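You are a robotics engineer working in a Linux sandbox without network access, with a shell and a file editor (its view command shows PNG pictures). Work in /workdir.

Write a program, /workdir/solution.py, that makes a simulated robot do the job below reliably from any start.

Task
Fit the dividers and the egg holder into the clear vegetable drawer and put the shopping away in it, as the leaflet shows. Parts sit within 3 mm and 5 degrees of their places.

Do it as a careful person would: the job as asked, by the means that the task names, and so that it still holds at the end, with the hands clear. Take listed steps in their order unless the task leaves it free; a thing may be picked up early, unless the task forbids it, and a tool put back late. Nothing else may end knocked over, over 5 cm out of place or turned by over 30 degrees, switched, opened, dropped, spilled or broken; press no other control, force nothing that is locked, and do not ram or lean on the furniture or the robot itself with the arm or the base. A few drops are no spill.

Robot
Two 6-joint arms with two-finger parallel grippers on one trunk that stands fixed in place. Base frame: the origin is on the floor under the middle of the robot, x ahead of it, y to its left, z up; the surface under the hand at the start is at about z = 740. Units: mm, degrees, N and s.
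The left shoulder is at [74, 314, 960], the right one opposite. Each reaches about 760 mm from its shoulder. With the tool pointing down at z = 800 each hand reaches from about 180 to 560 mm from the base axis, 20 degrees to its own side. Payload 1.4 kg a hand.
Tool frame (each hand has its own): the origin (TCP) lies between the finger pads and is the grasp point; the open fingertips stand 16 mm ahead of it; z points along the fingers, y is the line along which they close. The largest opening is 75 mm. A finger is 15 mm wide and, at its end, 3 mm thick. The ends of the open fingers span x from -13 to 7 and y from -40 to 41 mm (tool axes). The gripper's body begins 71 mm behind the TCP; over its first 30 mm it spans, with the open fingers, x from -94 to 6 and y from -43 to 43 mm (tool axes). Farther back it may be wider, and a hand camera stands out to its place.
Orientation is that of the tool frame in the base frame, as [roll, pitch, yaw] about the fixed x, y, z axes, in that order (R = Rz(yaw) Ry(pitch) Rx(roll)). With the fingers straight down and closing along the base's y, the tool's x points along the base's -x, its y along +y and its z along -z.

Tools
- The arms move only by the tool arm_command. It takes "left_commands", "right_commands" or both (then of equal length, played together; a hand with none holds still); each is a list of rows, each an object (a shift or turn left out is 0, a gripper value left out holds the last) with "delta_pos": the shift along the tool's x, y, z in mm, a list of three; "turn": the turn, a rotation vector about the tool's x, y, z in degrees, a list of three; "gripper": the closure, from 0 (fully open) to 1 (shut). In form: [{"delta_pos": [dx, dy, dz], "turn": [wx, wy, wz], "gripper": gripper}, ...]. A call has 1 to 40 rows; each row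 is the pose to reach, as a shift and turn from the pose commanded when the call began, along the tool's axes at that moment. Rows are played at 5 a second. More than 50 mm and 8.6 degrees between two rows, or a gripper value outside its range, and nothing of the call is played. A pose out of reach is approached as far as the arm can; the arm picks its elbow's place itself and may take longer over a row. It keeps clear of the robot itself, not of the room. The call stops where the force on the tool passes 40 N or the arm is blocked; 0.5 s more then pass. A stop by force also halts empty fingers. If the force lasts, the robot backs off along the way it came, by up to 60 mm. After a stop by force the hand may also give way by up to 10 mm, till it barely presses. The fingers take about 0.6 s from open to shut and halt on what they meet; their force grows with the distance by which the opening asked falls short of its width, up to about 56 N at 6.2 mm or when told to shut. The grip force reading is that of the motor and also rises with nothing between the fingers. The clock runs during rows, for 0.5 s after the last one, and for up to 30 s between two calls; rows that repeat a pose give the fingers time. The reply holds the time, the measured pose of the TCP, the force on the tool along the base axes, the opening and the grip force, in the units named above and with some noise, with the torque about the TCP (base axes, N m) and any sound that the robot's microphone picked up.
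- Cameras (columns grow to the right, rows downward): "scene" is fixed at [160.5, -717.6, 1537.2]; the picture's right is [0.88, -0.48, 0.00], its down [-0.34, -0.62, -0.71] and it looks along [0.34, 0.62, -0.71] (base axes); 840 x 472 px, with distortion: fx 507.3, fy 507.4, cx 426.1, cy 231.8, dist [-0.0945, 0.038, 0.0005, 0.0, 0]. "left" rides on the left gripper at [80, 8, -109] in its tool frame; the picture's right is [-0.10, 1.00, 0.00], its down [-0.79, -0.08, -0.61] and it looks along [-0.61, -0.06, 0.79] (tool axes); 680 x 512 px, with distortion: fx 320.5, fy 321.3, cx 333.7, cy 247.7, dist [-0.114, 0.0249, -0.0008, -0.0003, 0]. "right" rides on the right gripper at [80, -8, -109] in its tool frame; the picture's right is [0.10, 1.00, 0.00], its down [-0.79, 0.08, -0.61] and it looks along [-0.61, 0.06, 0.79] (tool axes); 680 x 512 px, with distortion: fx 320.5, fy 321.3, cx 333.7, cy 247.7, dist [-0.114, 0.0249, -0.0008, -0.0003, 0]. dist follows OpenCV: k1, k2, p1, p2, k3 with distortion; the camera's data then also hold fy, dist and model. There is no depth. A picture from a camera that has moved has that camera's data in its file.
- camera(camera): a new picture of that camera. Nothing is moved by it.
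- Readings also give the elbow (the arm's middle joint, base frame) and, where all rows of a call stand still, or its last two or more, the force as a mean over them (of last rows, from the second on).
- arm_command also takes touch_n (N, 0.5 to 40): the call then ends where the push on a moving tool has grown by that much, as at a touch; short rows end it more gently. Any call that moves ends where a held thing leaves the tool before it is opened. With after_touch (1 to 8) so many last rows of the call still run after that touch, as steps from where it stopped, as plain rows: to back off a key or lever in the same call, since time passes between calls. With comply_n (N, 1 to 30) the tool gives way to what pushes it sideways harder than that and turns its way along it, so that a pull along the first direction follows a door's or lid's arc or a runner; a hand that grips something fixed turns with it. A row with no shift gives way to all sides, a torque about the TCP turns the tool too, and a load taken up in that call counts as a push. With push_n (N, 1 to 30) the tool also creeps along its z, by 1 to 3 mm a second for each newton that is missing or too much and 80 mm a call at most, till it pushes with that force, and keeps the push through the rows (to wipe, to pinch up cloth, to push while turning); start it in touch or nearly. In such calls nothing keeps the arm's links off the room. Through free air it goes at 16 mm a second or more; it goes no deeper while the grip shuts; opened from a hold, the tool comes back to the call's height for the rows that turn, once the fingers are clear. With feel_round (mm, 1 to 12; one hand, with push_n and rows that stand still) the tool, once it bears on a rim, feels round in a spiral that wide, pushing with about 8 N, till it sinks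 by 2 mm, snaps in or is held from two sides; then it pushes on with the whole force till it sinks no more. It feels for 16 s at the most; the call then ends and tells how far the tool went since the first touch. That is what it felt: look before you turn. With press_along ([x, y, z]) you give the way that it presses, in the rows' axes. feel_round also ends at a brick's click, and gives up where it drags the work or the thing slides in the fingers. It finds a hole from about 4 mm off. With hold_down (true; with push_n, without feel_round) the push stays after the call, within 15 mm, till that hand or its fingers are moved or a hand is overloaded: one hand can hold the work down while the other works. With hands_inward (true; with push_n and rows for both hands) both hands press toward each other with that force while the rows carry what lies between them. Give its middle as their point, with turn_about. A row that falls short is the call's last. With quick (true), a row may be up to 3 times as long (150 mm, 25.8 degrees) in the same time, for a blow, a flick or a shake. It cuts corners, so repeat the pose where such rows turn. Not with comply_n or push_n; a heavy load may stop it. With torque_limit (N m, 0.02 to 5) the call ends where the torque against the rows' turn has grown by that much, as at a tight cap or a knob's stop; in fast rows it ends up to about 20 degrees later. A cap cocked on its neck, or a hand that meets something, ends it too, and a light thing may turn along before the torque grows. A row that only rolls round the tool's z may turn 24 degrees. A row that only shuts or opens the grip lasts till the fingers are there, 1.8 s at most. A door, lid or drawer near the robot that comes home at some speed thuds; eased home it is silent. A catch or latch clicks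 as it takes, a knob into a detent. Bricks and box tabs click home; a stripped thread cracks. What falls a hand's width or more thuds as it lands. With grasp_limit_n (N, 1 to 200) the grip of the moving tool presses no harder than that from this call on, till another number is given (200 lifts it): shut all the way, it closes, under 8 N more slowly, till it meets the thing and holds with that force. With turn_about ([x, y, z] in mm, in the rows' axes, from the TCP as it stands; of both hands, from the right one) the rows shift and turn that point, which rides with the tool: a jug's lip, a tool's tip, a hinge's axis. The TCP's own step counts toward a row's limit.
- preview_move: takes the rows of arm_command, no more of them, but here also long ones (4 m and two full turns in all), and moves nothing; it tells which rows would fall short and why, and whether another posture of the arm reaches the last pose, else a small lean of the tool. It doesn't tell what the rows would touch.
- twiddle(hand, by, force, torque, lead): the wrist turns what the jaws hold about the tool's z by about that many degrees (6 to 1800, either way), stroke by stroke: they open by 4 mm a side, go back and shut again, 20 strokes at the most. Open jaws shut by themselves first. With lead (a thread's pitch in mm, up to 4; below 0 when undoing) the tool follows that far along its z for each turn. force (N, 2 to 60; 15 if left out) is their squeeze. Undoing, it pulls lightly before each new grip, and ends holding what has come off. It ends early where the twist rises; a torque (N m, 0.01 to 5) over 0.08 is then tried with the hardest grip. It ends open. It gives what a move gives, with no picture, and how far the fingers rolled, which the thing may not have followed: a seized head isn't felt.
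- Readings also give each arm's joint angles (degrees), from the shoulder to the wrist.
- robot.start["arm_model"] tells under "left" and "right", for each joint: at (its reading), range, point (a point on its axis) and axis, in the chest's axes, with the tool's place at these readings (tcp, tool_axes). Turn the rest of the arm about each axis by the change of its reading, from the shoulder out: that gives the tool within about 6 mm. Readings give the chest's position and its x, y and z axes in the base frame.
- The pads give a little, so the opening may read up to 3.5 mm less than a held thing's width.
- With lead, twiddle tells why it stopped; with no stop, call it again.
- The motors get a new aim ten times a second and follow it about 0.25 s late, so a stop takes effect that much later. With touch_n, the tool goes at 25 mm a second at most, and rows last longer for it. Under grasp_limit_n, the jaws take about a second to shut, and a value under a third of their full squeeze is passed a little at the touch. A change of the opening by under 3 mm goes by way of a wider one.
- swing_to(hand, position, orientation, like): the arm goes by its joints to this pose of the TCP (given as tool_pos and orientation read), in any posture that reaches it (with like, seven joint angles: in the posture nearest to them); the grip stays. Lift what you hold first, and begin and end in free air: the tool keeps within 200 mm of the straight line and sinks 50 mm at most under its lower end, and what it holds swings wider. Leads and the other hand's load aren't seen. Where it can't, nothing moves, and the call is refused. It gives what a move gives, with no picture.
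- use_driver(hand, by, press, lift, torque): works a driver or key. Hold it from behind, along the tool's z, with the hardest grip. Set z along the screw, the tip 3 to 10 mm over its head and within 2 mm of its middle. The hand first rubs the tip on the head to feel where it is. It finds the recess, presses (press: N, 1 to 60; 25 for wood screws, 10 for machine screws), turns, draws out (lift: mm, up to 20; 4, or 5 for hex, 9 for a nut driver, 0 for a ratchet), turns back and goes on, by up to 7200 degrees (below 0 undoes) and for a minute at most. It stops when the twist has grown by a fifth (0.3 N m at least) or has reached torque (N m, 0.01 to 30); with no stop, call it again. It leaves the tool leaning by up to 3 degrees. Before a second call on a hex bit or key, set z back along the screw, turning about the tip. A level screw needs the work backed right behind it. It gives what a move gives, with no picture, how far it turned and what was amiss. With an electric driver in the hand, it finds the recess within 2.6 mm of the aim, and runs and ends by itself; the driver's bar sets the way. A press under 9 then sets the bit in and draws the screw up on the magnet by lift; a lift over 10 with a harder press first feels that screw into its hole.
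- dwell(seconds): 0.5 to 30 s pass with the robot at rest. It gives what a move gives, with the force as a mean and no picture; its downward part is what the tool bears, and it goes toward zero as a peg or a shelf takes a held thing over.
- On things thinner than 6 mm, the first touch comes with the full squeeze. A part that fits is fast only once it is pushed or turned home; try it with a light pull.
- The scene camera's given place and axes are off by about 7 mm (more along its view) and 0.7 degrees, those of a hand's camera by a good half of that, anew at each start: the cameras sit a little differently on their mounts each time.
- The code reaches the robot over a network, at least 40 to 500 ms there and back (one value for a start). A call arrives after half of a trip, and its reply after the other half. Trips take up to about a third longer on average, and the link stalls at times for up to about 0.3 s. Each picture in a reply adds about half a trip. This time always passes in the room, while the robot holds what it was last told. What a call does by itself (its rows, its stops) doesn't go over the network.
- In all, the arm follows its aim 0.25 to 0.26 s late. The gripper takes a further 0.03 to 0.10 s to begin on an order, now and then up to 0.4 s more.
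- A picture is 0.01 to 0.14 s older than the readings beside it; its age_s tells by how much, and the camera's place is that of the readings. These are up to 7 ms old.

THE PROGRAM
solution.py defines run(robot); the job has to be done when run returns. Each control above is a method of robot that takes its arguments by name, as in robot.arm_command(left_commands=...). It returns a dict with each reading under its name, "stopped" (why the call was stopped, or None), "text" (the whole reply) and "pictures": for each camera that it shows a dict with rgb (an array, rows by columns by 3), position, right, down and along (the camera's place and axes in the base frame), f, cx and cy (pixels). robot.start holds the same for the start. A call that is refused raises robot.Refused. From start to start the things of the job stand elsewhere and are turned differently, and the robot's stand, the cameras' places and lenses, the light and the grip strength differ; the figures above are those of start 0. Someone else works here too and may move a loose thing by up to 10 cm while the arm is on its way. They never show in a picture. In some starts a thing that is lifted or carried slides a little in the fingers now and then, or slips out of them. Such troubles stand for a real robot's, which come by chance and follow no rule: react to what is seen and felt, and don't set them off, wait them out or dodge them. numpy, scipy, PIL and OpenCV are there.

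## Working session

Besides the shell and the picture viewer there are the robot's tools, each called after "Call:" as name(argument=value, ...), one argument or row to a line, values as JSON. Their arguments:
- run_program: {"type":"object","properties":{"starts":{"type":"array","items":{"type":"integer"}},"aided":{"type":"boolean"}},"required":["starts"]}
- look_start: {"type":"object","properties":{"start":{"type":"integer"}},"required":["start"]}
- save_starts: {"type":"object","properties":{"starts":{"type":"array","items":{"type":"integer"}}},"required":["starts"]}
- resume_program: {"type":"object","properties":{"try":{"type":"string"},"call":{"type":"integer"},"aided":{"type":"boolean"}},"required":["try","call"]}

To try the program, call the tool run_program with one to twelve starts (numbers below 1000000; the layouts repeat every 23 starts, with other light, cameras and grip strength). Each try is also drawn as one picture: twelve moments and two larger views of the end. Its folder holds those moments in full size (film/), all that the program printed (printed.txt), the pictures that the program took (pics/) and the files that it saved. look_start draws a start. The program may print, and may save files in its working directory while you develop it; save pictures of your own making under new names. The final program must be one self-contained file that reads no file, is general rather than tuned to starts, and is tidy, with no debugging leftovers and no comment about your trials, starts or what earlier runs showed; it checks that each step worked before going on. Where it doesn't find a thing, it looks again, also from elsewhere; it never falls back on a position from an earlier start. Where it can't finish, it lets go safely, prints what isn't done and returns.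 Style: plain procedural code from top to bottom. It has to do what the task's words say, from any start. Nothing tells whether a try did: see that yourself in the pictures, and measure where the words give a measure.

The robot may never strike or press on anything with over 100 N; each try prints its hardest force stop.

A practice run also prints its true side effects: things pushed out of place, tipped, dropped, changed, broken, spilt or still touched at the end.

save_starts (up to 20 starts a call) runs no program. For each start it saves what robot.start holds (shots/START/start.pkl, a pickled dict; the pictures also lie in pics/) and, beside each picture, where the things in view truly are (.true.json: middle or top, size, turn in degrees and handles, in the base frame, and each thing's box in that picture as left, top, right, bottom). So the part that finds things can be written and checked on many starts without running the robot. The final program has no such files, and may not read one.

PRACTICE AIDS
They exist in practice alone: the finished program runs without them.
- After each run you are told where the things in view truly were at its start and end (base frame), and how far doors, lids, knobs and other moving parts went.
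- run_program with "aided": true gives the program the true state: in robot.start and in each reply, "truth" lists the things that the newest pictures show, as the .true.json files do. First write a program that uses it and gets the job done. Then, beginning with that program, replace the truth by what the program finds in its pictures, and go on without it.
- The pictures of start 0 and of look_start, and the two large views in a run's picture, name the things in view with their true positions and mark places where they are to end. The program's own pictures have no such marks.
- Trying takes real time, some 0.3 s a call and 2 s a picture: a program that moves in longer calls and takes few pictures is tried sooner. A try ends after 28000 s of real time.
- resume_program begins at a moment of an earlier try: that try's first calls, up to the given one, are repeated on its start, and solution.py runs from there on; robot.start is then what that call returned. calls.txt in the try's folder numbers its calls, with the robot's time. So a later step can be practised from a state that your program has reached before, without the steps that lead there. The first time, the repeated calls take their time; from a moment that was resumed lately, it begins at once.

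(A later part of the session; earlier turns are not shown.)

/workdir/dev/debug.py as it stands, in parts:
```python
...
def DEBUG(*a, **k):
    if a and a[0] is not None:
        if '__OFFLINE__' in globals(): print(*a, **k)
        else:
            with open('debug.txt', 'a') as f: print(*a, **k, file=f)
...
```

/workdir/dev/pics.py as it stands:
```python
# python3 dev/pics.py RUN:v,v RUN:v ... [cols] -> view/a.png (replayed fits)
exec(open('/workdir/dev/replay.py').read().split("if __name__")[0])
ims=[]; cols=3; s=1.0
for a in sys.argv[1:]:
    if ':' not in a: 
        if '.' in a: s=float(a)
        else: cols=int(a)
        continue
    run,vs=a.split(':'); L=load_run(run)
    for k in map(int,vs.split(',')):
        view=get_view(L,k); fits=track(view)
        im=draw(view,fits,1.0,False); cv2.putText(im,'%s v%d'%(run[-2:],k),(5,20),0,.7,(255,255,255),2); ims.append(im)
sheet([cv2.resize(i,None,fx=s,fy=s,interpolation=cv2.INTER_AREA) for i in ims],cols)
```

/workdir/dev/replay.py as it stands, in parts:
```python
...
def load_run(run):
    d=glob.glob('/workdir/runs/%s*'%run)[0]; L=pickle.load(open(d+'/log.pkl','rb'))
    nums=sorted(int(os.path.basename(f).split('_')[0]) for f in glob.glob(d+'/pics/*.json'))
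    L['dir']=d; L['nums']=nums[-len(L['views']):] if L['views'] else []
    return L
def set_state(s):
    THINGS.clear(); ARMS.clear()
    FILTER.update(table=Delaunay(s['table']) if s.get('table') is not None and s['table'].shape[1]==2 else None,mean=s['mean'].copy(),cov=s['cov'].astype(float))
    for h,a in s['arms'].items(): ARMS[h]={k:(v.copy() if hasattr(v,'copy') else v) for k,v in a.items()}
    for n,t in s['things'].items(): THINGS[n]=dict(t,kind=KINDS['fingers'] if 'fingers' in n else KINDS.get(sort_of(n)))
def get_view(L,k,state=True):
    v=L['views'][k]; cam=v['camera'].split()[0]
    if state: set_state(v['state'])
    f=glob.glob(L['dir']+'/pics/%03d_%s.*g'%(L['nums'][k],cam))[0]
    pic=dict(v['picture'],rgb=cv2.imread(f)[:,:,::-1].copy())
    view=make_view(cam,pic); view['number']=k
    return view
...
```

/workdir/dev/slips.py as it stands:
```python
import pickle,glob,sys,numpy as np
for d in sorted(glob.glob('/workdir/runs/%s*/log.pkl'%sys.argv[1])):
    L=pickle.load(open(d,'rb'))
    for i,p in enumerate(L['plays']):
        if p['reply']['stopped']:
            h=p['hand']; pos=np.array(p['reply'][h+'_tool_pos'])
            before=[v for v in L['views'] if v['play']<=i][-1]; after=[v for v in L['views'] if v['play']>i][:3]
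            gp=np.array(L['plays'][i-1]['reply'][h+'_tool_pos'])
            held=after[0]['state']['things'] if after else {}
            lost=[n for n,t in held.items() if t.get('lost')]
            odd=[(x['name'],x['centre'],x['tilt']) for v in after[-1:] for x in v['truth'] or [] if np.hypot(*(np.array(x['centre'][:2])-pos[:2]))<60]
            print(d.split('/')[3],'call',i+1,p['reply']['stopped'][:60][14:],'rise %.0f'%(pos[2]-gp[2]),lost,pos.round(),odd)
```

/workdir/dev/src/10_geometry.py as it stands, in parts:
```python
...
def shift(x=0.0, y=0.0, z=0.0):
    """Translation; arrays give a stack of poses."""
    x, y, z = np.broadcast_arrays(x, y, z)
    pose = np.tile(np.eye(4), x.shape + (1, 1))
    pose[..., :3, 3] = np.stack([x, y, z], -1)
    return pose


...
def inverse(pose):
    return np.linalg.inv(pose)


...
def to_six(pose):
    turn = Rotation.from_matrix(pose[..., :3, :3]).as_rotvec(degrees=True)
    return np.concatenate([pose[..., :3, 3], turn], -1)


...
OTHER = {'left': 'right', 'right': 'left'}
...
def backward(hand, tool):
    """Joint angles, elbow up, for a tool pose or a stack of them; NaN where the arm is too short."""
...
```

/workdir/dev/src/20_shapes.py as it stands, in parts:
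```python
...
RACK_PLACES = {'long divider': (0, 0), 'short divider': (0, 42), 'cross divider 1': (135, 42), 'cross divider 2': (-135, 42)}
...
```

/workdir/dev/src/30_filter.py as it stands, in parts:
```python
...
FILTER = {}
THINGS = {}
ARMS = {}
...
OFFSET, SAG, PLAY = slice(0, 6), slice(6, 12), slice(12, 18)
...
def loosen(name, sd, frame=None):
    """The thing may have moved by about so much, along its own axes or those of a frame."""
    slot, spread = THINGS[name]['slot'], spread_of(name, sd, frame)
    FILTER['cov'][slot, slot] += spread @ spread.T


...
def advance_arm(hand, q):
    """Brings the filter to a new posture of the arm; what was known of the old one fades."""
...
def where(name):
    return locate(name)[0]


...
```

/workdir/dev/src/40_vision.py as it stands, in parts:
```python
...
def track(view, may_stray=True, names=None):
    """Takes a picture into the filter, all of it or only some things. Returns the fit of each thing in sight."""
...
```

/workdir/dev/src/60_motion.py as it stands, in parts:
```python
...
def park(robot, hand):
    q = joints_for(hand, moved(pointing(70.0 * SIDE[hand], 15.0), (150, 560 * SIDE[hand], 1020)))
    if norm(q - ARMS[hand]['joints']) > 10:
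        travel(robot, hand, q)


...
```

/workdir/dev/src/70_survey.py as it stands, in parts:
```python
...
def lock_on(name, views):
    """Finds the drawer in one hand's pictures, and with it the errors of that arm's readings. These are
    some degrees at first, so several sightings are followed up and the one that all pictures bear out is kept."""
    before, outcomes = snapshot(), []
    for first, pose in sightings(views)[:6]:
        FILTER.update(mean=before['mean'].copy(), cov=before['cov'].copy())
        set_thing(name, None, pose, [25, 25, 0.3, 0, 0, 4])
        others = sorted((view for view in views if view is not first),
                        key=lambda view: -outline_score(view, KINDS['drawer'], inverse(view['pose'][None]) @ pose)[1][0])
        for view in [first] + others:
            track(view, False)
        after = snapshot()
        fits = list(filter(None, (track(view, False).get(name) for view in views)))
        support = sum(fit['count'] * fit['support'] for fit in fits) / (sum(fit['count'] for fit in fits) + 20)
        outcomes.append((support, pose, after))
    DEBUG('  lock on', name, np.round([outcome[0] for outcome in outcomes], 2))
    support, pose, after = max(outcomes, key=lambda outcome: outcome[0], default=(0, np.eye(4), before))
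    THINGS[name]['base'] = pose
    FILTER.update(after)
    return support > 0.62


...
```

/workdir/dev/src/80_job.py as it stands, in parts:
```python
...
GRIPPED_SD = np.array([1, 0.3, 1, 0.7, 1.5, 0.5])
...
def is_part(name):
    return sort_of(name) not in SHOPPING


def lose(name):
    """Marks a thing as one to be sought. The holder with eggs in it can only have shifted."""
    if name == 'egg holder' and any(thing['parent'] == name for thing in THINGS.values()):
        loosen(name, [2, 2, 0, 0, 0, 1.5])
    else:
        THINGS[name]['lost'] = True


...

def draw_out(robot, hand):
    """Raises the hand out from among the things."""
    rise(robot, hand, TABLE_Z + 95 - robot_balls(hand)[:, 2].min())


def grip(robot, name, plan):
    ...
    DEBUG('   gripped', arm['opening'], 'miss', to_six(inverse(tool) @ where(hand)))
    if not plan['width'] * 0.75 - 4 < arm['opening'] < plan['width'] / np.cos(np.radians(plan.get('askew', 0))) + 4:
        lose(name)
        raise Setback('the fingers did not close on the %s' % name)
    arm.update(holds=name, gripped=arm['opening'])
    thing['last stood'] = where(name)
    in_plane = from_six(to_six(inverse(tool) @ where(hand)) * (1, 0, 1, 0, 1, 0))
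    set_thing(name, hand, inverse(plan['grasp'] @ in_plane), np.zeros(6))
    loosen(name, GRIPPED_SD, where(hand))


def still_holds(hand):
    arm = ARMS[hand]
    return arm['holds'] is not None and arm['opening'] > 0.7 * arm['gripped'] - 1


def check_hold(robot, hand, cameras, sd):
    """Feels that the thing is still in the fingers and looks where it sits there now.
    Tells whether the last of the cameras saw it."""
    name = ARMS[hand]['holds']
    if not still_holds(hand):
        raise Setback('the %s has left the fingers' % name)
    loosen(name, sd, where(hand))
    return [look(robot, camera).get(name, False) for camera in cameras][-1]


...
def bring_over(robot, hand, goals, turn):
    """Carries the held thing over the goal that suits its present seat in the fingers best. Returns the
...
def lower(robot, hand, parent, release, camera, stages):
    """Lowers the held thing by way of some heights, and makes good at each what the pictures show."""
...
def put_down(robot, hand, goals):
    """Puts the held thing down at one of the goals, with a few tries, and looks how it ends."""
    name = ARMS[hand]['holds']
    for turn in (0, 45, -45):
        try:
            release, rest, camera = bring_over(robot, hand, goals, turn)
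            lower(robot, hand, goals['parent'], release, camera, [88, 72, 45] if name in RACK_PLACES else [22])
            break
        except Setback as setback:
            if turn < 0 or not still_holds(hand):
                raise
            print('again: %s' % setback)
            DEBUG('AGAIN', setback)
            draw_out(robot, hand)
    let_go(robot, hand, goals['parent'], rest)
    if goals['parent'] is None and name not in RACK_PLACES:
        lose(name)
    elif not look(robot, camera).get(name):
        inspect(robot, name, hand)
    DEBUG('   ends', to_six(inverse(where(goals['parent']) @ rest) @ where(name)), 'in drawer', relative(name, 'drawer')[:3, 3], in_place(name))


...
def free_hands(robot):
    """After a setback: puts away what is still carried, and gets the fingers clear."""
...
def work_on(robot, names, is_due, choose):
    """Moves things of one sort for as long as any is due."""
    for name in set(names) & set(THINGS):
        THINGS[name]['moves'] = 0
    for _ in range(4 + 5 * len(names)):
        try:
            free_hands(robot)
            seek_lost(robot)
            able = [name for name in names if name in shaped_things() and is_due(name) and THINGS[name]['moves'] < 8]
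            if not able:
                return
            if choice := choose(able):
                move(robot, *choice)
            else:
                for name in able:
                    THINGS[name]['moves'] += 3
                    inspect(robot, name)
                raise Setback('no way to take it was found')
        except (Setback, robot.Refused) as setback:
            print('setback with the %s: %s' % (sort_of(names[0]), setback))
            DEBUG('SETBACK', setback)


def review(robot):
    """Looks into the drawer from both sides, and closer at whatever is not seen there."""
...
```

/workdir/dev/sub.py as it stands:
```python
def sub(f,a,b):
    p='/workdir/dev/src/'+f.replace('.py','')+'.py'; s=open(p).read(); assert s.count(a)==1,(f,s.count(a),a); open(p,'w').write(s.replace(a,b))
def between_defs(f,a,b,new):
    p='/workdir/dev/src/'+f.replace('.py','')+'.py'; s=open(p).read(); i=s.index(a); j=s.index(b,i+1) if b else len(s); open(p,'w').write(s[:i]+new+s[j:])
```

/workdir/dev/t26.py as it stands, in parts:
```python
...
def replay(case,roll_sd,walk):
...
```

```bash
cd /workdir; cat > /tmp/e.py <<'EOF'
exec(open('/workdir/dev/sub.py').read())
sub('70_survey',"return support > 0.62","return support > 0.55")
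sub('80_job',"""def lose(name):""","""def may_have_slid(name, sd):
    \"\"\"Allows for a shift in the fingers. The flat parts can't roll between the pads.\"\"\"
    loosen(name, sd * (1, 1, 1, 0.2 if is_part(name) else 1, 1, 1), where(THINGS[name]['parent']))


def lose(name):""")
sub('80_job',"    loosen(name, GRIPPED_SD, where(hand))\n","    may_have_slid(name, GRIPPED_SD)\n")
sub('80_job',"    loosen(name, sd, where(hand))\n    return [look","    may_have_slid(name, sd)\n    return [look")
sub('80_job',"""    \"\"\"Puts the held thing down at one of the goals, with a few tries, and looks how it ends.\"\"\"
    name = ARMS[hand]['holds']
    for turn in (0, 45, -45):
        try:
            release, rest, camera = bring_over(robot, hand, goals, turn)
            lower(robot, hand, goals['parent'], release, camera, [88, 72, 45] if name in RACK_PLACES else [22])
            break
        except Setback as setback:
            if turn < 0 or not still_holds(hand):
                raise
""","""    \"\"\"Puts the held thing down at one of the goals and looks how it ends.
    A divider that misses its slots is tried a little to either side, and watched from elsewhere.\"\"\"
    name = ARMS[hand]['holds']
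    tries = [(0, 0), (0, 2), (0, -2), (45, 0), (45, 4), (45, -4), (-45, 0)] if name in RACK_PLACES else [(0, 0)] * 3
    for count, (turn, aside) in enumerate(tries, 1):
        try:
            release, rest, camera = bring_over(robot, hand, goals, turn)
            lower(robot, hand, goals['parent'], release @ shift(0, aside, 0), camera, [88, 72, 45] if name in RACK_PLACES else [22])
            break
        except Setback as setback:
            if count == len(tries) or not still_holds(hand):
                raise
""")
sub('80_job',"""            draw_out(robot, hand)
            put_down(robot, hand, one_goal""","""            draw_out(robot, hand)
            park(robot, OTHER[hand])
            put_down(robot, hand, one_goal""")
sub('80_job',"""            DEBUG('SETBACK', setback)

""","""            DEBUG('SETBACK', setback)
    free_hands(robot)

""")
EOF
python3 /tmp/e.py; python3 dev/slips.py 025; for s in 95 96 97 99 101 104; do echo == $s; grep -E "SETBACK|AGAIN|found|GONE|not seen|stopover|PINCH" runs/025_start$s/debug.txt | cut -c1-200; done
```

```text
025_start101 call 433  7 (right hand): the held thing left the tool; rise 51 ['bottle 2'] [ 748. -357.  832.] []
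025_start101 call 470  6 (right hand): the held thing left the tool; rise 50 ['bottle 2'] [ 386. -539.  834.] []
025_start103 call 606  15 (right hand): the force on the tool change rise -53 [] [308. -30. 848.] []
025_start104 call 223  8 (left hand): the held thing left the tool;  rise 59 ['egg 4'] [597. 447. 840.] [('brown egg', [596.0, 443.0, 768.0], 0)]
025_start95 call 315  9 (right hand): the held thing left the tool; rise 87 ['rice cake 2'] [ 303. -582.  857.] []
025_start95 call 361  10 (left hand): the held thing left the tool; rise 65 ['radish 1'] [418. 252. 884.] []
025_start96 call 236  6 (left hand): the held thing left the tool;  rise 48 ['egg 4'] [422. 528. 816.] [('brown egg', [425.0, 530.0, 767.0], 24)]
025_start97 call 360  4 (right hand): the held thing left the tool; rise -2 ['rice cake 1'] [ 698. -471.  757.] []
== 95
SETBACK the right arm stopped: stopped in row 9 (right hand): the held thing left the tool; the commanded pose is now the measured one
  found rice cake 2 [ 290.75 -562.87  739.76] tilt 0 was [ 294.05 -575.41  765.  ]
SETBACK the left arm stopped: stopped in row 10 (left hand): the held thing left the tool; the commanded pose is now the measured one
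  found radish 1 [339.91 300.99 740.22] tilt 0 was [411.82 253.51 765.  ]
>> bottle 1 to stopover right cost 1.3 [1.2 0.1 0. ] at [ 720. -419.] grasp [-2.77  0.49 41.75] tilt 50 call 407 view 138
  found bottle 1 [ 382.49 -540.16  739.8 ] tilt 0 was [ 381.81 -538.27  765.  ]
== 96
SETBACK the left arm stopped: stopped in row 6 (left hand): the held thing left the tool; the commanded pose is now the measured one
  found egg 4 [437.95 535.3  741.94] tilt 24 was [439.37 528.92 765.  ]
== 97
>> rice cake 1 to None right cost 9.1 [7.8] at [ 724. -491.] grasp [34.25  4.08 28.28] tilt 58 call 338 view 118 PINCH [-151.      0.     58.37   26.89   22.33    0.65   10.28] off pad -5.7
SETBACK the fingers met something on their way to the rice cake 1
  found rice cake 1 [ 723.41 -491.8   740.41] tilt 0 was [ 730.33 -493.35  765.  ]
>> rice cake 1 to None right cost 7.2 [6.1] at [ 723. -492.] grasp [31.34  4.14 25.4 ] tilt 57 call 352 view 123 PINCH [-152.84    0.     57.11   23.26   24.     -3.75    8.39] off pad -7.6
SETBACK the right arm stopped: stopped in row 4 (right hand): the held thing left the tool; the commanded pose is now the measured one
  found rice cake 1 [ 730.41 -496.74  739.75] tilt 0 was [ 717.12 -488.06  765.  ]
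>> rice cake 1 to None right cost 2.8 [2.3] at [ 730. -497.] grasp [20.93  1.76 22.47] tilt 55 call 366 view 128 PINCH [-165.2     0.     55.02   14.27   22.06   -3.61    5.88] off pad -10.1
  found rice cake 1 [ 584.94 -437.19  739.98] tilt 0 was [ 582.17 -440.2   765.  ]
== 99
AGAIN the short divider does not go down
== 101
  found mandarin 2 [ 498.62 -103.54  742.47] tilt 0 was [500.09 -83.58 765.  ]
>> bottle 2 to stopover right cost 1.5 [1.4 0.1 0. ] at [ 742. -367.] grasp [-2.79  0.   41.51] tilt 55 call 423 view 151
SETBACK the right arm stopped: stopped in row 7 (right hand): the held thing left the tool; the commanded pose is now the measured one
  found bottle 2 [ 748.78 -370.72  739.09] tilt 1 was [ 745.95 -367.59  765.  ]
>> bottle 2 to stopover right cost 1.8 [1.7 0.1 0. ] at [ 749. -371.] grasp [-2.73  0.   41.27] tilt 60 call 439 view 155
  found bottle 2 [ 380.36 -542.74  740.01] tilt 0 was [ 379.03 -542.19  765.  ]
SETBACK the right arm stopped: stopped in row 6 (right hand): the held thing left the tool; the commanded pose is now the measured one
  found bottle 2 [ 380.39 -545.2   739.77] tilt 1 was [ 384.23 -544.53  765.  ]
== 104
AGAIN the long divider does not go down
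AGAIN the cross divider 2 does not go down
  GONE carton
SETBACK the egg 6 is not where it was
  found carton [519.25 280.88 738.88] tilt 0 was [534.2  283.85 765.  ]
  found egg 6 [632.67 380.77 740.49] tilt 3 was [633.63 379.56 765.  ]
SETBACK the left arm stopped: stopped in row 8 (left hand): the held thing left the tool; the commanded pose is now the measured one
  found egg 4 [590.11 446.35 739.54] tilt 4 was [588.17 446.31 765.  ]
```

```bash
cd /workdir; grep -v strays runs/025_start104/debug.txt | awk '/^>> egg holder/{f=1} f' | head -50 | cut -c1-200; echo; grep -v strays runs/025_start97/debug.txt | awk '/^>> rice cake 1 to None/{f=1} f' | head -36 | cut -c1-230
```

```text
>> egg holder to drawer left cost 0.5 [0.5 0.  0. ] at [364. 260.] grasp [-2.  0. 46.] tilt 0 call 143 view 64
  v64 l: drar=0.95/0.9/51
  v65 l: drar=0.96/2.1/44 !egg3=0.28/1.0/13
   at grasp, miss [ 0.52 -0.02 -0.51 -0.11 -0.18  0.1 ] opening 27.2
   gripped 3.4 miss [-0.21  0.23  0.39 -0.01  0.31  0.09]
  v66 l: drar=0.72/4.2/282 eggr=0.70/1.2/248 !egg4=0.35/0.4/17
   slid [-0.06  0.21 -0.24 -0.14 -0.05  0.13] doubt [0.38 0.33 0.33 0.25 0.25 0.18] cost 0.0 ['left'] True
  v67 l: drar=0.68/3.0/203 eggr=0.66/0.7/247
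   stage 22 off [-1.54 -0.68 -1.24 -1.54 -0.23 -0.7 ] doubt [0.34 0.26 0.3  0.19 0.24 0.14] True
  v68 l: drar=0.68/3.1/204 eggr=0.67/0.5/247
   stage 22 off [ 0.54 -1.49  1.    0.54 -1.34  0.82] doubt [0.33 0.23 0.29 0.16 0.23 0.13] True
  v69 l: drar=0.69/2.1/205 eggr=0.67/0.4/247
   stage 22 off [ 0.59 -1.38  0.64  0.59 -1.32  0.63] doubt [0.33 0.22 0.28 0.15 0.23 0.12] True
   at release, miss [ 0.88 -0.65 -1.07  0.16  0.14 -0.04]
  v70 l: drar=0.80/2.5/225
   ends [-1.58 -0.51  1.81 -0.3   0.52 -0.15] in drawer [-40.08 125.24   4.81] True
>> egg 5 to egg holder left cost 1.5 [0.9 0.  0. ] at [643. 317.] grasp [-4.28 -0.76 29.59] tilt 25 call 161 view 71
  v71 l: 
  v72 l: 
   at grasp, miss [ 0.69  1.05 -0.54 -0.04  0.54  0.01] opening 59.4
   gripped 41.4 miss [-1.86  0.46 -1.78  0.09 -0.13 -0.04]
  v73 l: drar=0.76/1.4/180 egg5=0.84/1.1/32
   slid [-0.57  0.1   0.36 -0.03 -0.54 -0.01] doubt [1.09 0.58 0.6  0.78 2.46 0.59] cost 0.1 ['left'] True
  v74 l: drar=0.66/1.6/124 egg5=0.76/0.9/31
   stage 22 off [-0.65 -2.76  1.1  -0.65 -2.57  1.35] doubt [0.93 0.47 0.55 0.73 2.44 0.59] True
  v75 l: drar=0.69/1.5/113 egg5=0.85/0.7/32
   stage 22 off [-0.67 -2.35 -0.78 -0.67 -2.36 -0.48] doubt [0.89 0.43 0.53 0.7  2.43 0.59] True
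  v76 l: drar=0.68/1.2/120 egg5=0.81/0.5/32
   stage 22 off [-0.64 -1.05 -0.75 -0.64 -1.15 -0.78] doubt [0.88 0.41 0.52 0.67 2.43 0.6 ] True
   at release, miss [-0.7  -0.36 -0.32  0.03  0.17  0.19]
  v77 l: drar=0.71/1.3/152 !bot1=0.36/0.3/16
   ends [ 0.09 -0.03  0.3  -0.11 -0.48 -0.  ] in drawer [-39.69  98.04  15.29] True
>> egg 6 to egg holder left cost 1.9 [0.9 0.5 0. ] at [634. 379.] grasp [-4.28 -0.76 29.59] tilt 25 call 179 view 78
  v78 l: !egg4=0.20/1.2/41 !egg6=0.21/1.3/44
  v79 l: !carn=0.04/1.2/87 !egg4=0.18/1.9/48 !egg6=0.22/0.8/47
  GONE carton
SETBACK the egg 6 is not where it was
  v80 l: !leat=0.83/5.1/91
  v81 l: !egg4=0.40/0.4/14
carton 0.87(520,280,740,96,t0) 0.52(525,215,740,96,t0) 0.46(520,345,740,88,t0) 0.43(490,245,740,0,t0) 0.41(485,315,740,0,t0)
  found carton [519.25 280.88 738.88] tilt 0 was [534.2  283.85 765.  ]
  v82 l: 
  v83 l: 
egg 6 0.58(630,380,740,0,t0) 0.53(632,380,738,120,t2) 0.53(631,381,738,-40,t0) 0.45(609,372,768,-159,t102) 0.42(641,384,741,-121,t20)
  found egg 6 [632.67 380.77 740.49] tilt 3 was [633.63 379.56 765.  ]
>> egg 6 to egg holder left cost 1.4 [0.9 0.  0. ] at [633. 381.] grasp [-4.28 -0.76 29.59] tilt 25 call 193 view 84
  v84 l: 
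  v85 l: 
   at grasp, miss [1.74 0.28 0.24 0.15 0.01 0.08] opening 67.5
   gripped 42.0 miss [ 0.33  0.37 -1.45  0.09  0.13  0.01]

>> rice cake 1 to None right cost 9.1 [7.8] at [ 724. -491.] grasp [34.25  4.08 28.28] tilt 58 call 338 view 118 PINCH [-151.      0.     58.37   26.89   22.33    0.65   10.28] off pad -5.7
  v118 r: 
  v119 r: 
  v120 r: 
   pinch is off by [-4.09 -0.1  -6.4  -0.63 -0.74  0.41] before [-6.71  2.   -2.1  -0.45 -0.74  0.53]
   at grasp, miss [ 6.82 -0.17  1.94 -0.23  0.37 -0.27] opening 74.9
SETBACK the fingers met something on their way to the rice cake 1
  v121 r: 
  v122 r: 
rice cake 1 0.75(725,-490,740,104,t0) 0.21(705,-490,740,72,t0) 0.21(745,-485,740,128,t0)
  found rice cake 1 [ 723.41 -491.8   740.41] tilt 0 was [ 730.33 -493.35  765.  ]
>> rice cake 1 to None right cost 7.2 [6.1] at [ 723. -492.] grasp [31.34  4.14 25.4 ] tilt 57 call 352 view 123 PINCH [-152.84    0.     57.11   23.26   24.     -3.75    8.39] off pad -7.6
  v123 r: 
  v124 r: 
  v125 r: !ric1=0.38/1.6/50
   pinch is off by [-1.46  0.51 -0.05  0.12  0.04 -0.08] before [-1.45  0.51 -0.05  0.12  0.04 -0.08]
   at grasp, miss [-1.45  0.51 -0.05  0.12  0.04 -0.08] opening 74.9
   gripped 53.4 miss [ 1.15 -1.27  0.36  0.21  0.11  0.04]
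   call 360 t 945.0 stopped in row 4 (right hand): the held thing left the tool; the commanded pose is now the measured one []
SETBACK the right arm stopped: stopped in row 4 (right hand): the held thing left the tool; the commanded pose is now the measured one
  v126 r: 
  v127 r: 
rice cake 1 0.73(730,-500,740,119,t0) 0.28(745,-485,740,144,t0) 0.22(725,-480,740,136,t0) 0.20(710,-500,740,72,t0) 0.15(750,-505,740,136,t0)
  found rice cake 1 [ 730.41 -496.74  739.75] tilt 0 was [ 717.12 -488.06  765.  ]
>> rice cake 1 to None right cost 2.8 [2.3] at [ 730. -497.] grasp [20.93  1.76 22.47] tilt 55 call 366 view 128 PINCH [-165.2     0.     55.02   14.27   22.06   -3.61    5.88] off pad -10.1
  v128 r: 
  v129 r: 
  v130 r: !ric1=0.33/0.7/48
   pinch is off by [-0.23 -0.45 -0.11 -0.05  0.07 -0.11] before [-0.23 -0.45 -0.11 -0.05  0.07 -0.11]
   at grasp, miss [-0.23 -0.45 -0.11 -0.05  0.07 -0.11] opening 75.0
   gripped 51.2 miss [-3.45  0.59 -0.87  0.13 -0.45  0.09]
   slid to [ 582.17 -440.2   739.43] opening 49.8
  v131 r: 
  v132 r: 
rice cake 1 0.73(585,-435,740,8,t0) 0.30(605,-435,740,0,t0) 0.30(565,-440,740,0,t0) 0.20(585,-455,740,152,t0)
  found rice cake 1 [ 584.94 -437.19  739.98] tilt 0 was [ 582.17 -440.2   765.  ]
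```

```bash
cd /workdir; python3 dev/pics.py 025_start104:72,78,79,80 025_start97:120,125 3 0.8; cat > /tmp/t.py <<'EOF'
exec(open('/workdir/dev/replay.py').read().split("if __name__")[0])
L=load_run('025_start104')
for k in (15,64,71,72,77,78,79,80,81,82,84):
    v=L['views'][k]; set_state(v['state'])
    print(k,[(x['centre'][:2]) for x in v['truth'] if x['name']=='brown egg'], 'est carton',where('carton')[:2,3],'drawer',where('drawer')[:2,3],[where('egg %d'%i)[:2,3].round().tolist() for i in (4,6)], FILTER['mean'][ARMS['left']['slot']][:6])
EOF
python3 /tmp/t.py
```

```text
  strays {'leaflet': np.float64(0.29), 'carton': np.float64(0.12)}
  strays {'leaflet': np.float64(0.15)}
  strays {'leaflet': np.float64(0.53), 'drawer': np.float64(0.52), 'long divider': np.float64(0.82), 'egg holder': np.float64(0.68), 'egg 1': np.float64(0.65), 'egg 4': np.float64(0.34)}Traceback (most recent call last):
  File "/tmp/t.py", line 5, in <module>
    print(k,[(x['centre'][:2]) for x in v['truth'] if x['name']=='brown egg'], 'est carton',where('carton')[:2,3],'drawer',where('drawer')[:2,3],[where('egg %d'%i)[:2,3].round().tolist() for i in (4,6)], FILTER['mean'][ARMS['left']['slot']][:6])
                                                                                            ~~~~~^^^^^^^^^^
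  File "/workdir/dev/src/30_filter.py", line 126, in where
    return locate(name)[0]
           ~~~~~~^^^^^^
  File "/workdir/dev/src/30_filter.py", line 117, in locate
    thing = THINGS[name]
            ~~~~~~^^^^^^
KeyError: 'carton'
```

View /workdir/view/a.png

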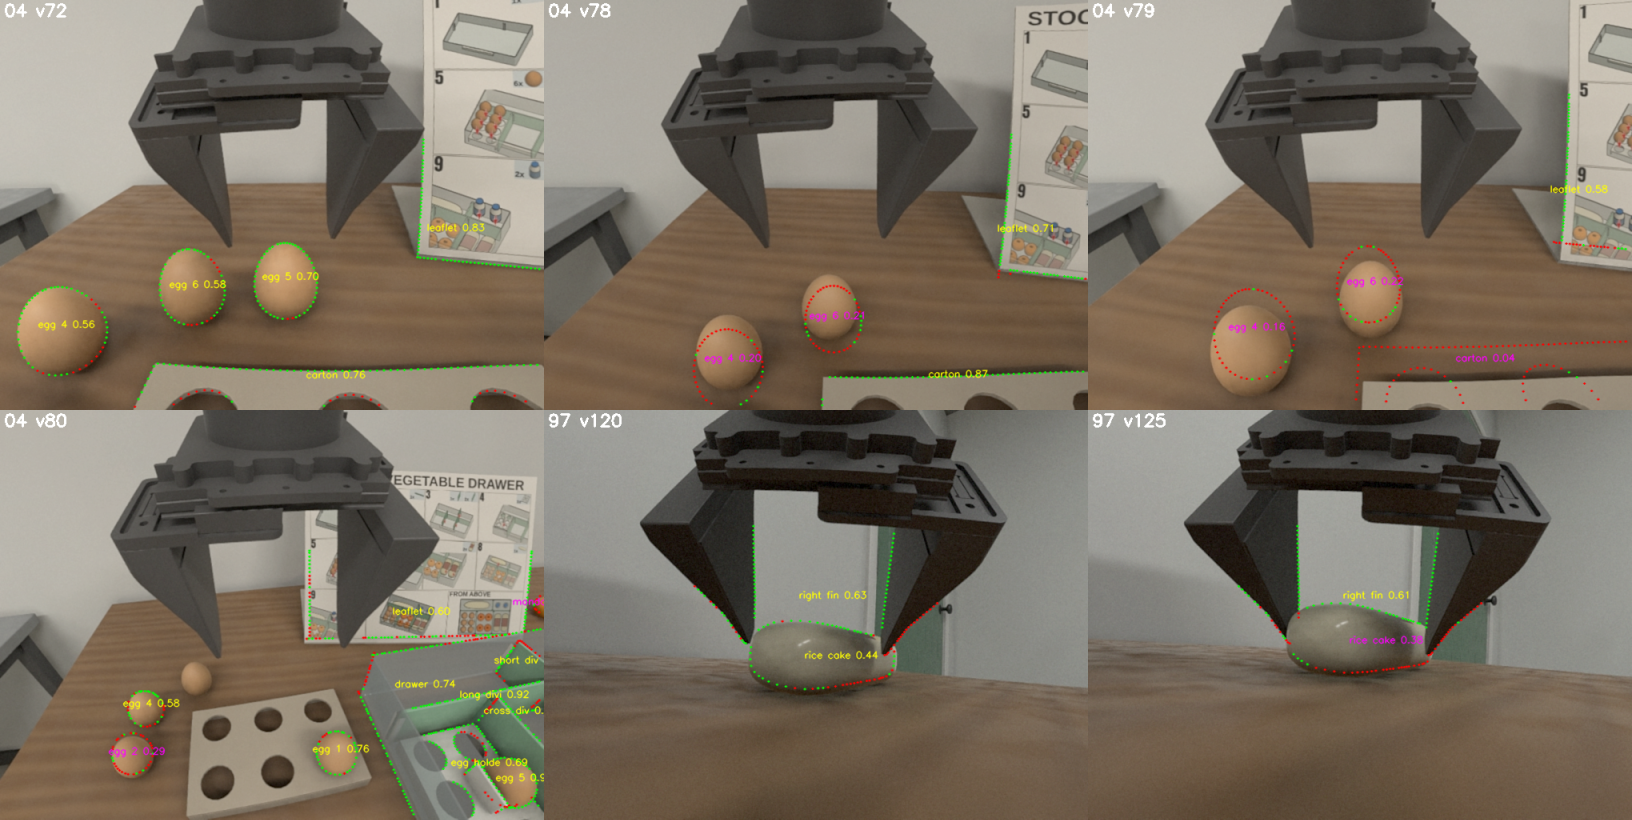

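```bash
cd /workdir; cat > /tmp/t.py <<'EOF'
exec(open('/workdir/dev/replay.py').read().split("if __name__")[0])
L=load_run('025_start104')
for k in (71,72,76,77,78,79,80,81,82,84,85):
    v=L['views'][k]; set_state(v['state']); a=ARMS['left']; p=L['plays'][v['play']-1]
    print(k,[(x['centre'][:2]) for x in v['truth'] if x['name']=='brown egg' and x['centre'][0]>580], 'carton',where('carton')[:2,3],'dr',where('drawer')[:2,3],[where('egg %d'%i)[:2,3].round().tolist() for i in (4,6)])
    print('    err',FILTER['mean'][a['slot']][:6],'sag',FILTER['mean'][a['slot']][6:12],'q',a['joints'],'load',a['load'],'age',v['picture'].get('age_s'),'reply q',p['reply']['left_joint angles'],p['hand'],p['gripper'], p['reply']['time_s'])
EOF
python3 /tmp/t.py
```

```text
71 [[640.0, 378.0], [650.0, 315.0], [596.0, 443.0]] carton [521.18 280.38] dr [466.75 -46.91] [[588.0, 445.0], [632.0, 380.0]]
    err [-0.59  0.65  0.18  3.9  -0.93 -0.91] sag [ 0.   -0.01  0.09 -0.07  0.05  0.  ] q [-0.78 59.4  45.57 44.07 95.22  9.54] load 0.0 age 0.107 reply q [-0.7, 59.3, 0.0, 45.9, 43.8, 95.1, 9.6] left 0.20666666666666667 370.1
72 [[640.0, 378.0], [650.0, 315.0], [596.0, 443.0]] carton [523.77 280.67] dr [466.76 -46.92] [[590.0, 445.0], [634.0, 380.0]]
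    err [-0.58  0.66  0.15  3.9  -0.92 -0.9 ] sag [ 0.   -0.01  0.1  -0.07  0.09  0.  ] q [-0.59 60.41 51.09 37.56 95.19  9.74] load 0.0 age 0.11 reply q [-0.5, 60.4, 0.0, 51.3, 37.4, 95.1, 9.8] left None 372.2
76 [[640.0, 378.0], [596.0, 443.0]] carton [523.74 280.26] dr [466.57 -46.72] [[590.0, 444.0], [634.0, 379.0]]
    err [-0.58  0.69  0.19  3.89 -0.91 -0.89] sag [ 0.   -0.01  0.09 -0.07  0.13  0.  ] q [ 31.96  34.4   97.96  25.82  71.31 -43.91] load 0.06 age 0.114 reply q [31.9, 34.7, 0.0, 97.6, 25.9, 71.2, -44.0] left None 394.4
77 [[640.0, 378.0], [596.0, 443.0]] carton [523.74 280.25] dr [466.55 -46.56] [[590.0, 444.0], [634.0, 379.0]]
    err [-0.57  0.69  0.19  3.89 -0.9  -0.89] sag [ 0.   -0.01  0.09 -0.07  0.12  0.  ] q [ 31.8   31.1   94.45  32.15  71.48 -44.26] load 0.0 age 0.122 reply q [31.8, 31.3, 0.0, 94.1, 32.3, 71.5, -44.3] left None 399.4
78 [[640.0, 378.0], [596.0, 443.0]] carton [523.75 280.28] dr [466.56 -46.36] [[590.0, 444.0], [634.0, 379.0]]
    err [-0.57  0.69  0.19  3.88 -0.9  -0.89] sag [ 0.   -0.01  0.09 -0.07  0.12  0.  ] q [-8.15 67.58 27.29 57.39 90.43  2.59] load 0.0 age 0.119 reply q [-8.1, 67.4, 0.0, 27.7, 57.1, 90.4, 2.6] left 0.10666666666666669 407.7
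79 [[640.0, 378.0], [596.0, 443.0]] carton [534.25 283.93] dr [466.56 -46.36] [[590.0, 444.0], [634.0, 379.0]]
    err [-0.57  0.68  0.17  3.88 -0.9  -0.89] sag [ 0.   -0.01  0.09 -0.07  0.14  0.  ] q [-7.9  66.76 37.65 48.04 90.38  2.79] load 0.0 age 0.116 reply q [-7.8, 66.7, 0.0, 37.9, 47.8, 90.4, 2.8] left None 409.8
80 [[640.0, 378.0], [596.0, 443.0]] carton [534.2  283.85] dr [466.56 -46.36] [[590.0, 444.0], [634.0, 379.0]]
    err [-0.57  0.68  0.17  3.89 -0.9  -0.89] sag [ 0.   -0.01  0.09 -0.07  0.14  0.  ] q [ 4.45 28.51 70.97 61.98 91.12  2.64] load 0.0 age 0.095 reply q [4.3, 28.5, 0.0, 71.5, 61.8, 91.0, 2.6] left 0.0 416.6
81 [[640.0, 378.0], [596.0, 443.0]] carton [534.2  283.85] dr [466.56 -46.36] [[590.0, 444.0], [634.0, 379.0]]
    err [-0.57  0.68  0.17  3.89 -0.9  -0.89] sag [ 0.   -0.01  0.09 -0.07  0.14  0.  ] q [ 13.54  27.84  75.88  59.83 107.9   55.22] load 0.0 age 0.099 reply q [13.6, 27.7, 0.0, 76.2, 59.6, 107.8, 55.3] left 0.0 420.4
82 [[640.0, 378.0], [596.0, 443.0]] carton [519.25 280.88] dr [465.84 -46.86] [[587.0, 445.0], [634.0, 380.0]]
    err [-0.59  0.68  0.21  3.89 -0.93 -0.92] sag [ 0.   -0.01  0.08 -0.08  0.25  0.  ] q [-6.22 40.67 56.59 57.22 91.33  2.28] load 0.0 age 0.108 reply q [-6.2, 40.6, 0.0, 56.7, 57.1, 91.3, 2.3] left 0.0 425.1
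84 [[640.0, 378.0], [596.0, 443.0]] carton [520.26 280.88] dr [465.75 -46.72] [[587.0, 445.0], [633.0, 381.0]]
    err [-0.59  0.69  0.18  3.89 -0.92 -0.91] sag [ 0.   -0.01  0.08 -0.07  0.31  0.  ] q [-8.01 56.96 50.5  40.86 90.9   2.62] load 0.0 age 0.118 reply q [-7.9, 56.9, 0.0, 50.7, 40.6, 90.9, 2.7] left 0.10666666666666669 434.9
85 [[640.0, 378.0], [596.0, 443.0]] carton [520.79 281.04] dr [465.94 -46.57] [[587.0, 445.0], [632.0, 381.0]]
    err [-0.59  0.72  0.15  3.87 -0.91 -0.92] sag [ 0.   -0.01  0.09 -0.05  0.31  0.  ] q [-7.65 57.89 55.9  34.25 91.31  2.64] load 0.0 age 0.102 reply q [-7.6, 58.0, 0.0, 56.0, 34.1, 91.3, 2.7] left None 436.7
```

```bash
cd /workdir; cat > /tmp/t.py <<'EOF'
exec(open('/workdir/dev/replay.py').read().split("if __name__")[0])
L=load_run('025_start104')
for k in (72,78,79,84,85):
    set_state(L['views'][78]['state']); 
    for h in ARMS: advance_arm(h,L['views'][k]['state']['arms'][h]['joints']); ARMS[h].update(opening=L['views'][k]['state']['arms'][h]['opening'],aim=L['views'][k]['state']['arms'][h]['aim'])
    view=get_view(L,k,False); T0=where('left'); 
    s=ARMS['left']['slot']; i=np.arange(s.start,s.stop)[PLAY]; FILTER['cov'][i,i]+=1.5**2
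    f=track(view,False); f=track(view,False)
    print(k,'tool',T0[:3,3],'diff',to_six(inverse(T0)@where('left')),'joints',FILTER['mean'][i],{n:round(x['support'],2) for n,x in f.items()})
    p=L['plays'][L['views'][k]['play']-1]['reply']; print('   ',p['left_ft_force'],p['left_torque'],p['left_tool_pos'],p['left_orientation'],p['left_elbow'], ARMS['left']['joints'], backward('left',ARMS['left']['aim']))
for p in L['plays'][178:184]: print(p['hand'],len(p['tools']),p['reply']['time_s'],p['reply']['left_tool_pos'],p['tools'][-1][:3,3],p['reply']['text'][:100])
EOF
python3 /tmp/t.py
```

```text
72 tool [636.68 317.76 818.33] diff [-0.54 -0.1   0.72  0.59 -0.32  0.09] joints [-0.15 -0.33  0.82 -0.91 -0.6  -0.26] {'leaflet': np.float64(0.83), 'carton': np.float64(0.8), 'egg 4': np.float64(0.59), 'egg 6': np.float64(0.58)}
    [0.3, -0.1, 0.5] [0.0, 0.05, -0.04] [645.7, 312.9, 827.5] [-179.2, 31.3, -168.0] [309.9, 302.2, 1090.1] [-0.59 60.41 51.09 37.56 95.19  9.74] [-0.33 60.52 51.81 36.82 95.26 10.12]
78 tool [631.8  383.49 858.14] diff [ 9.35 -2.62 -1.04 -0.38  1.4   0.46] joints [ 0.43 -2.15  4.53 -0.97  0.48 -0.08] {'leaflet': np.float64(0.71), 'carton': np.float64(0.82), 'egg 4': np.float64(0.64), 'egg 6': np.float64(0.71)}
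    [-0.3, -0.1, 1.0] [0.04, 0.01, 0.0] [640.6, 381.6, 866.4] [-179.0, 27.8, -168.9] [321.1, 337.0, 1061.0] [-8.15 67.58 27.29 57.39 90.43  2.59] [-7.83 67.   28.8  56.73 90.57  2.84]
79 tool [632.56 380.9  819.54] diff [-6.45 -1.63 -6.49  0.32 -1.68  0.14] joints [ 0.07 -1.79  1.94 -1.83 -0.24 -0.06] {'leaflet': np.float64(0.83), 'carton': np.float64(0.81), 'egg 4': np.float64(0.67), 'egg 6': np.float64(0.71)}
    [6.6, 1.4, 0.5] [-0.02, 0.04, 0.02] [641.6, 378.7, 827.2] [-178.9, 27.6, -169.0] [319.9, 336.0, 1064.9] [-7.9  66.76 37.65 48.04 90.38  2.79] [-7.54 66.05 39.06 47.53 90.74  3.17]
84 tool [627.11 382.78 850.4 ] diff [-0.1  -2.72  1.12 -0.44  0.34  0.24] joints [ 0.44  0.79 -1.39  0.95  0.62  0.16] {'leaflet': np.float64(0.75), 'carton': np.float64(0.84), 'egg 4': np.float64(0.68), 'egg 6': np.float64(0.71)}
    [2.4, -0.2, 0.5] [0.02, 0.05, 0.0] [636.2, 380.9, 859.6] [-179.2, 31.7, -168.9] [299.0, 332.9, 1104.0] [-8.01 56.96 50.5  40.86 90.9   2.62] [-7.74 56.03 51.15 40.6  91.12  2.82]
85 tool [627.37 380.45 819.56] diff [-0.48 -1.16 -0.56  0.26 -0.08 -0.12] joints [ 0.03  0.07 -0.27  0.12 -0.26  0.12] {'leaflet': np.float64(0.8), 'carton': np.float64(0.75), 'egg 4': np.float64(0.62), 'egg 6': np.float64(0.68)}
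    [-0.3, -0.1, 0.4] [-0.05, -0.02, -0.05] [636.6, 378.5, 828.6] [-179.6, 32.0, -169.2] [301.9, 332.0, 1100.1] [-7.65 57.89 55.9  34.25 91.31  2.64] [-7.45 58.04 56.62 33.55 91.49  2.98]
left 3 400.9 [432.0, 40.8, 862.6] [433.58  39.87 867.63] time_s: 400.9
left_tool_pos: [432.0, 40.8, 862.6]
left_orientation: [176.4, 28.4, 99.2]
left_ft_forc
left 17 405.7 [637.6, 383.2, 859.1] [638.14 382.16 860.69] time_s: 405.7
left_tool_pos: [637.6, 383.2, 859.1]
left_orientation: [-179.2, 26.9, -169.0]
left_ft_
left 2 406.7 [638.5, 381.2, 863.2] [639.33 379.12 864.63] time_s: 406.7
left_tool_pos: [638.5, 381.2, 863.2]
left_orientation: [-179.1, 27.2, -169.0]
left_ft_
left 2 407.7 [640.6, 381.6, 866.4] [639.33 379.12 864.63] time_s: 407.7
left_tool_pos: [640.6, 381.6, 866.4]
left_orientation: [-179.0, 27.8, -168.9]
left_ft_
left 6 409.8 [641.6, 378.7, 827.2] [639.86 376.46 827.6 ] time_s: 409.8
left_tool_pos: [641.6, 378.7, 827.2]
left_orientation: [-178.9, 27.6, -169.0]
left_ft_
left 2 411.1 [638.3, 379.4, 825.0] [640.19 378.55 830.06] time_s: 411.1
left_tool_pos: [638.3, 379.4, 825.0]
left_orientation: [-178.9, 26.9, -168.9]
left_ft_
```

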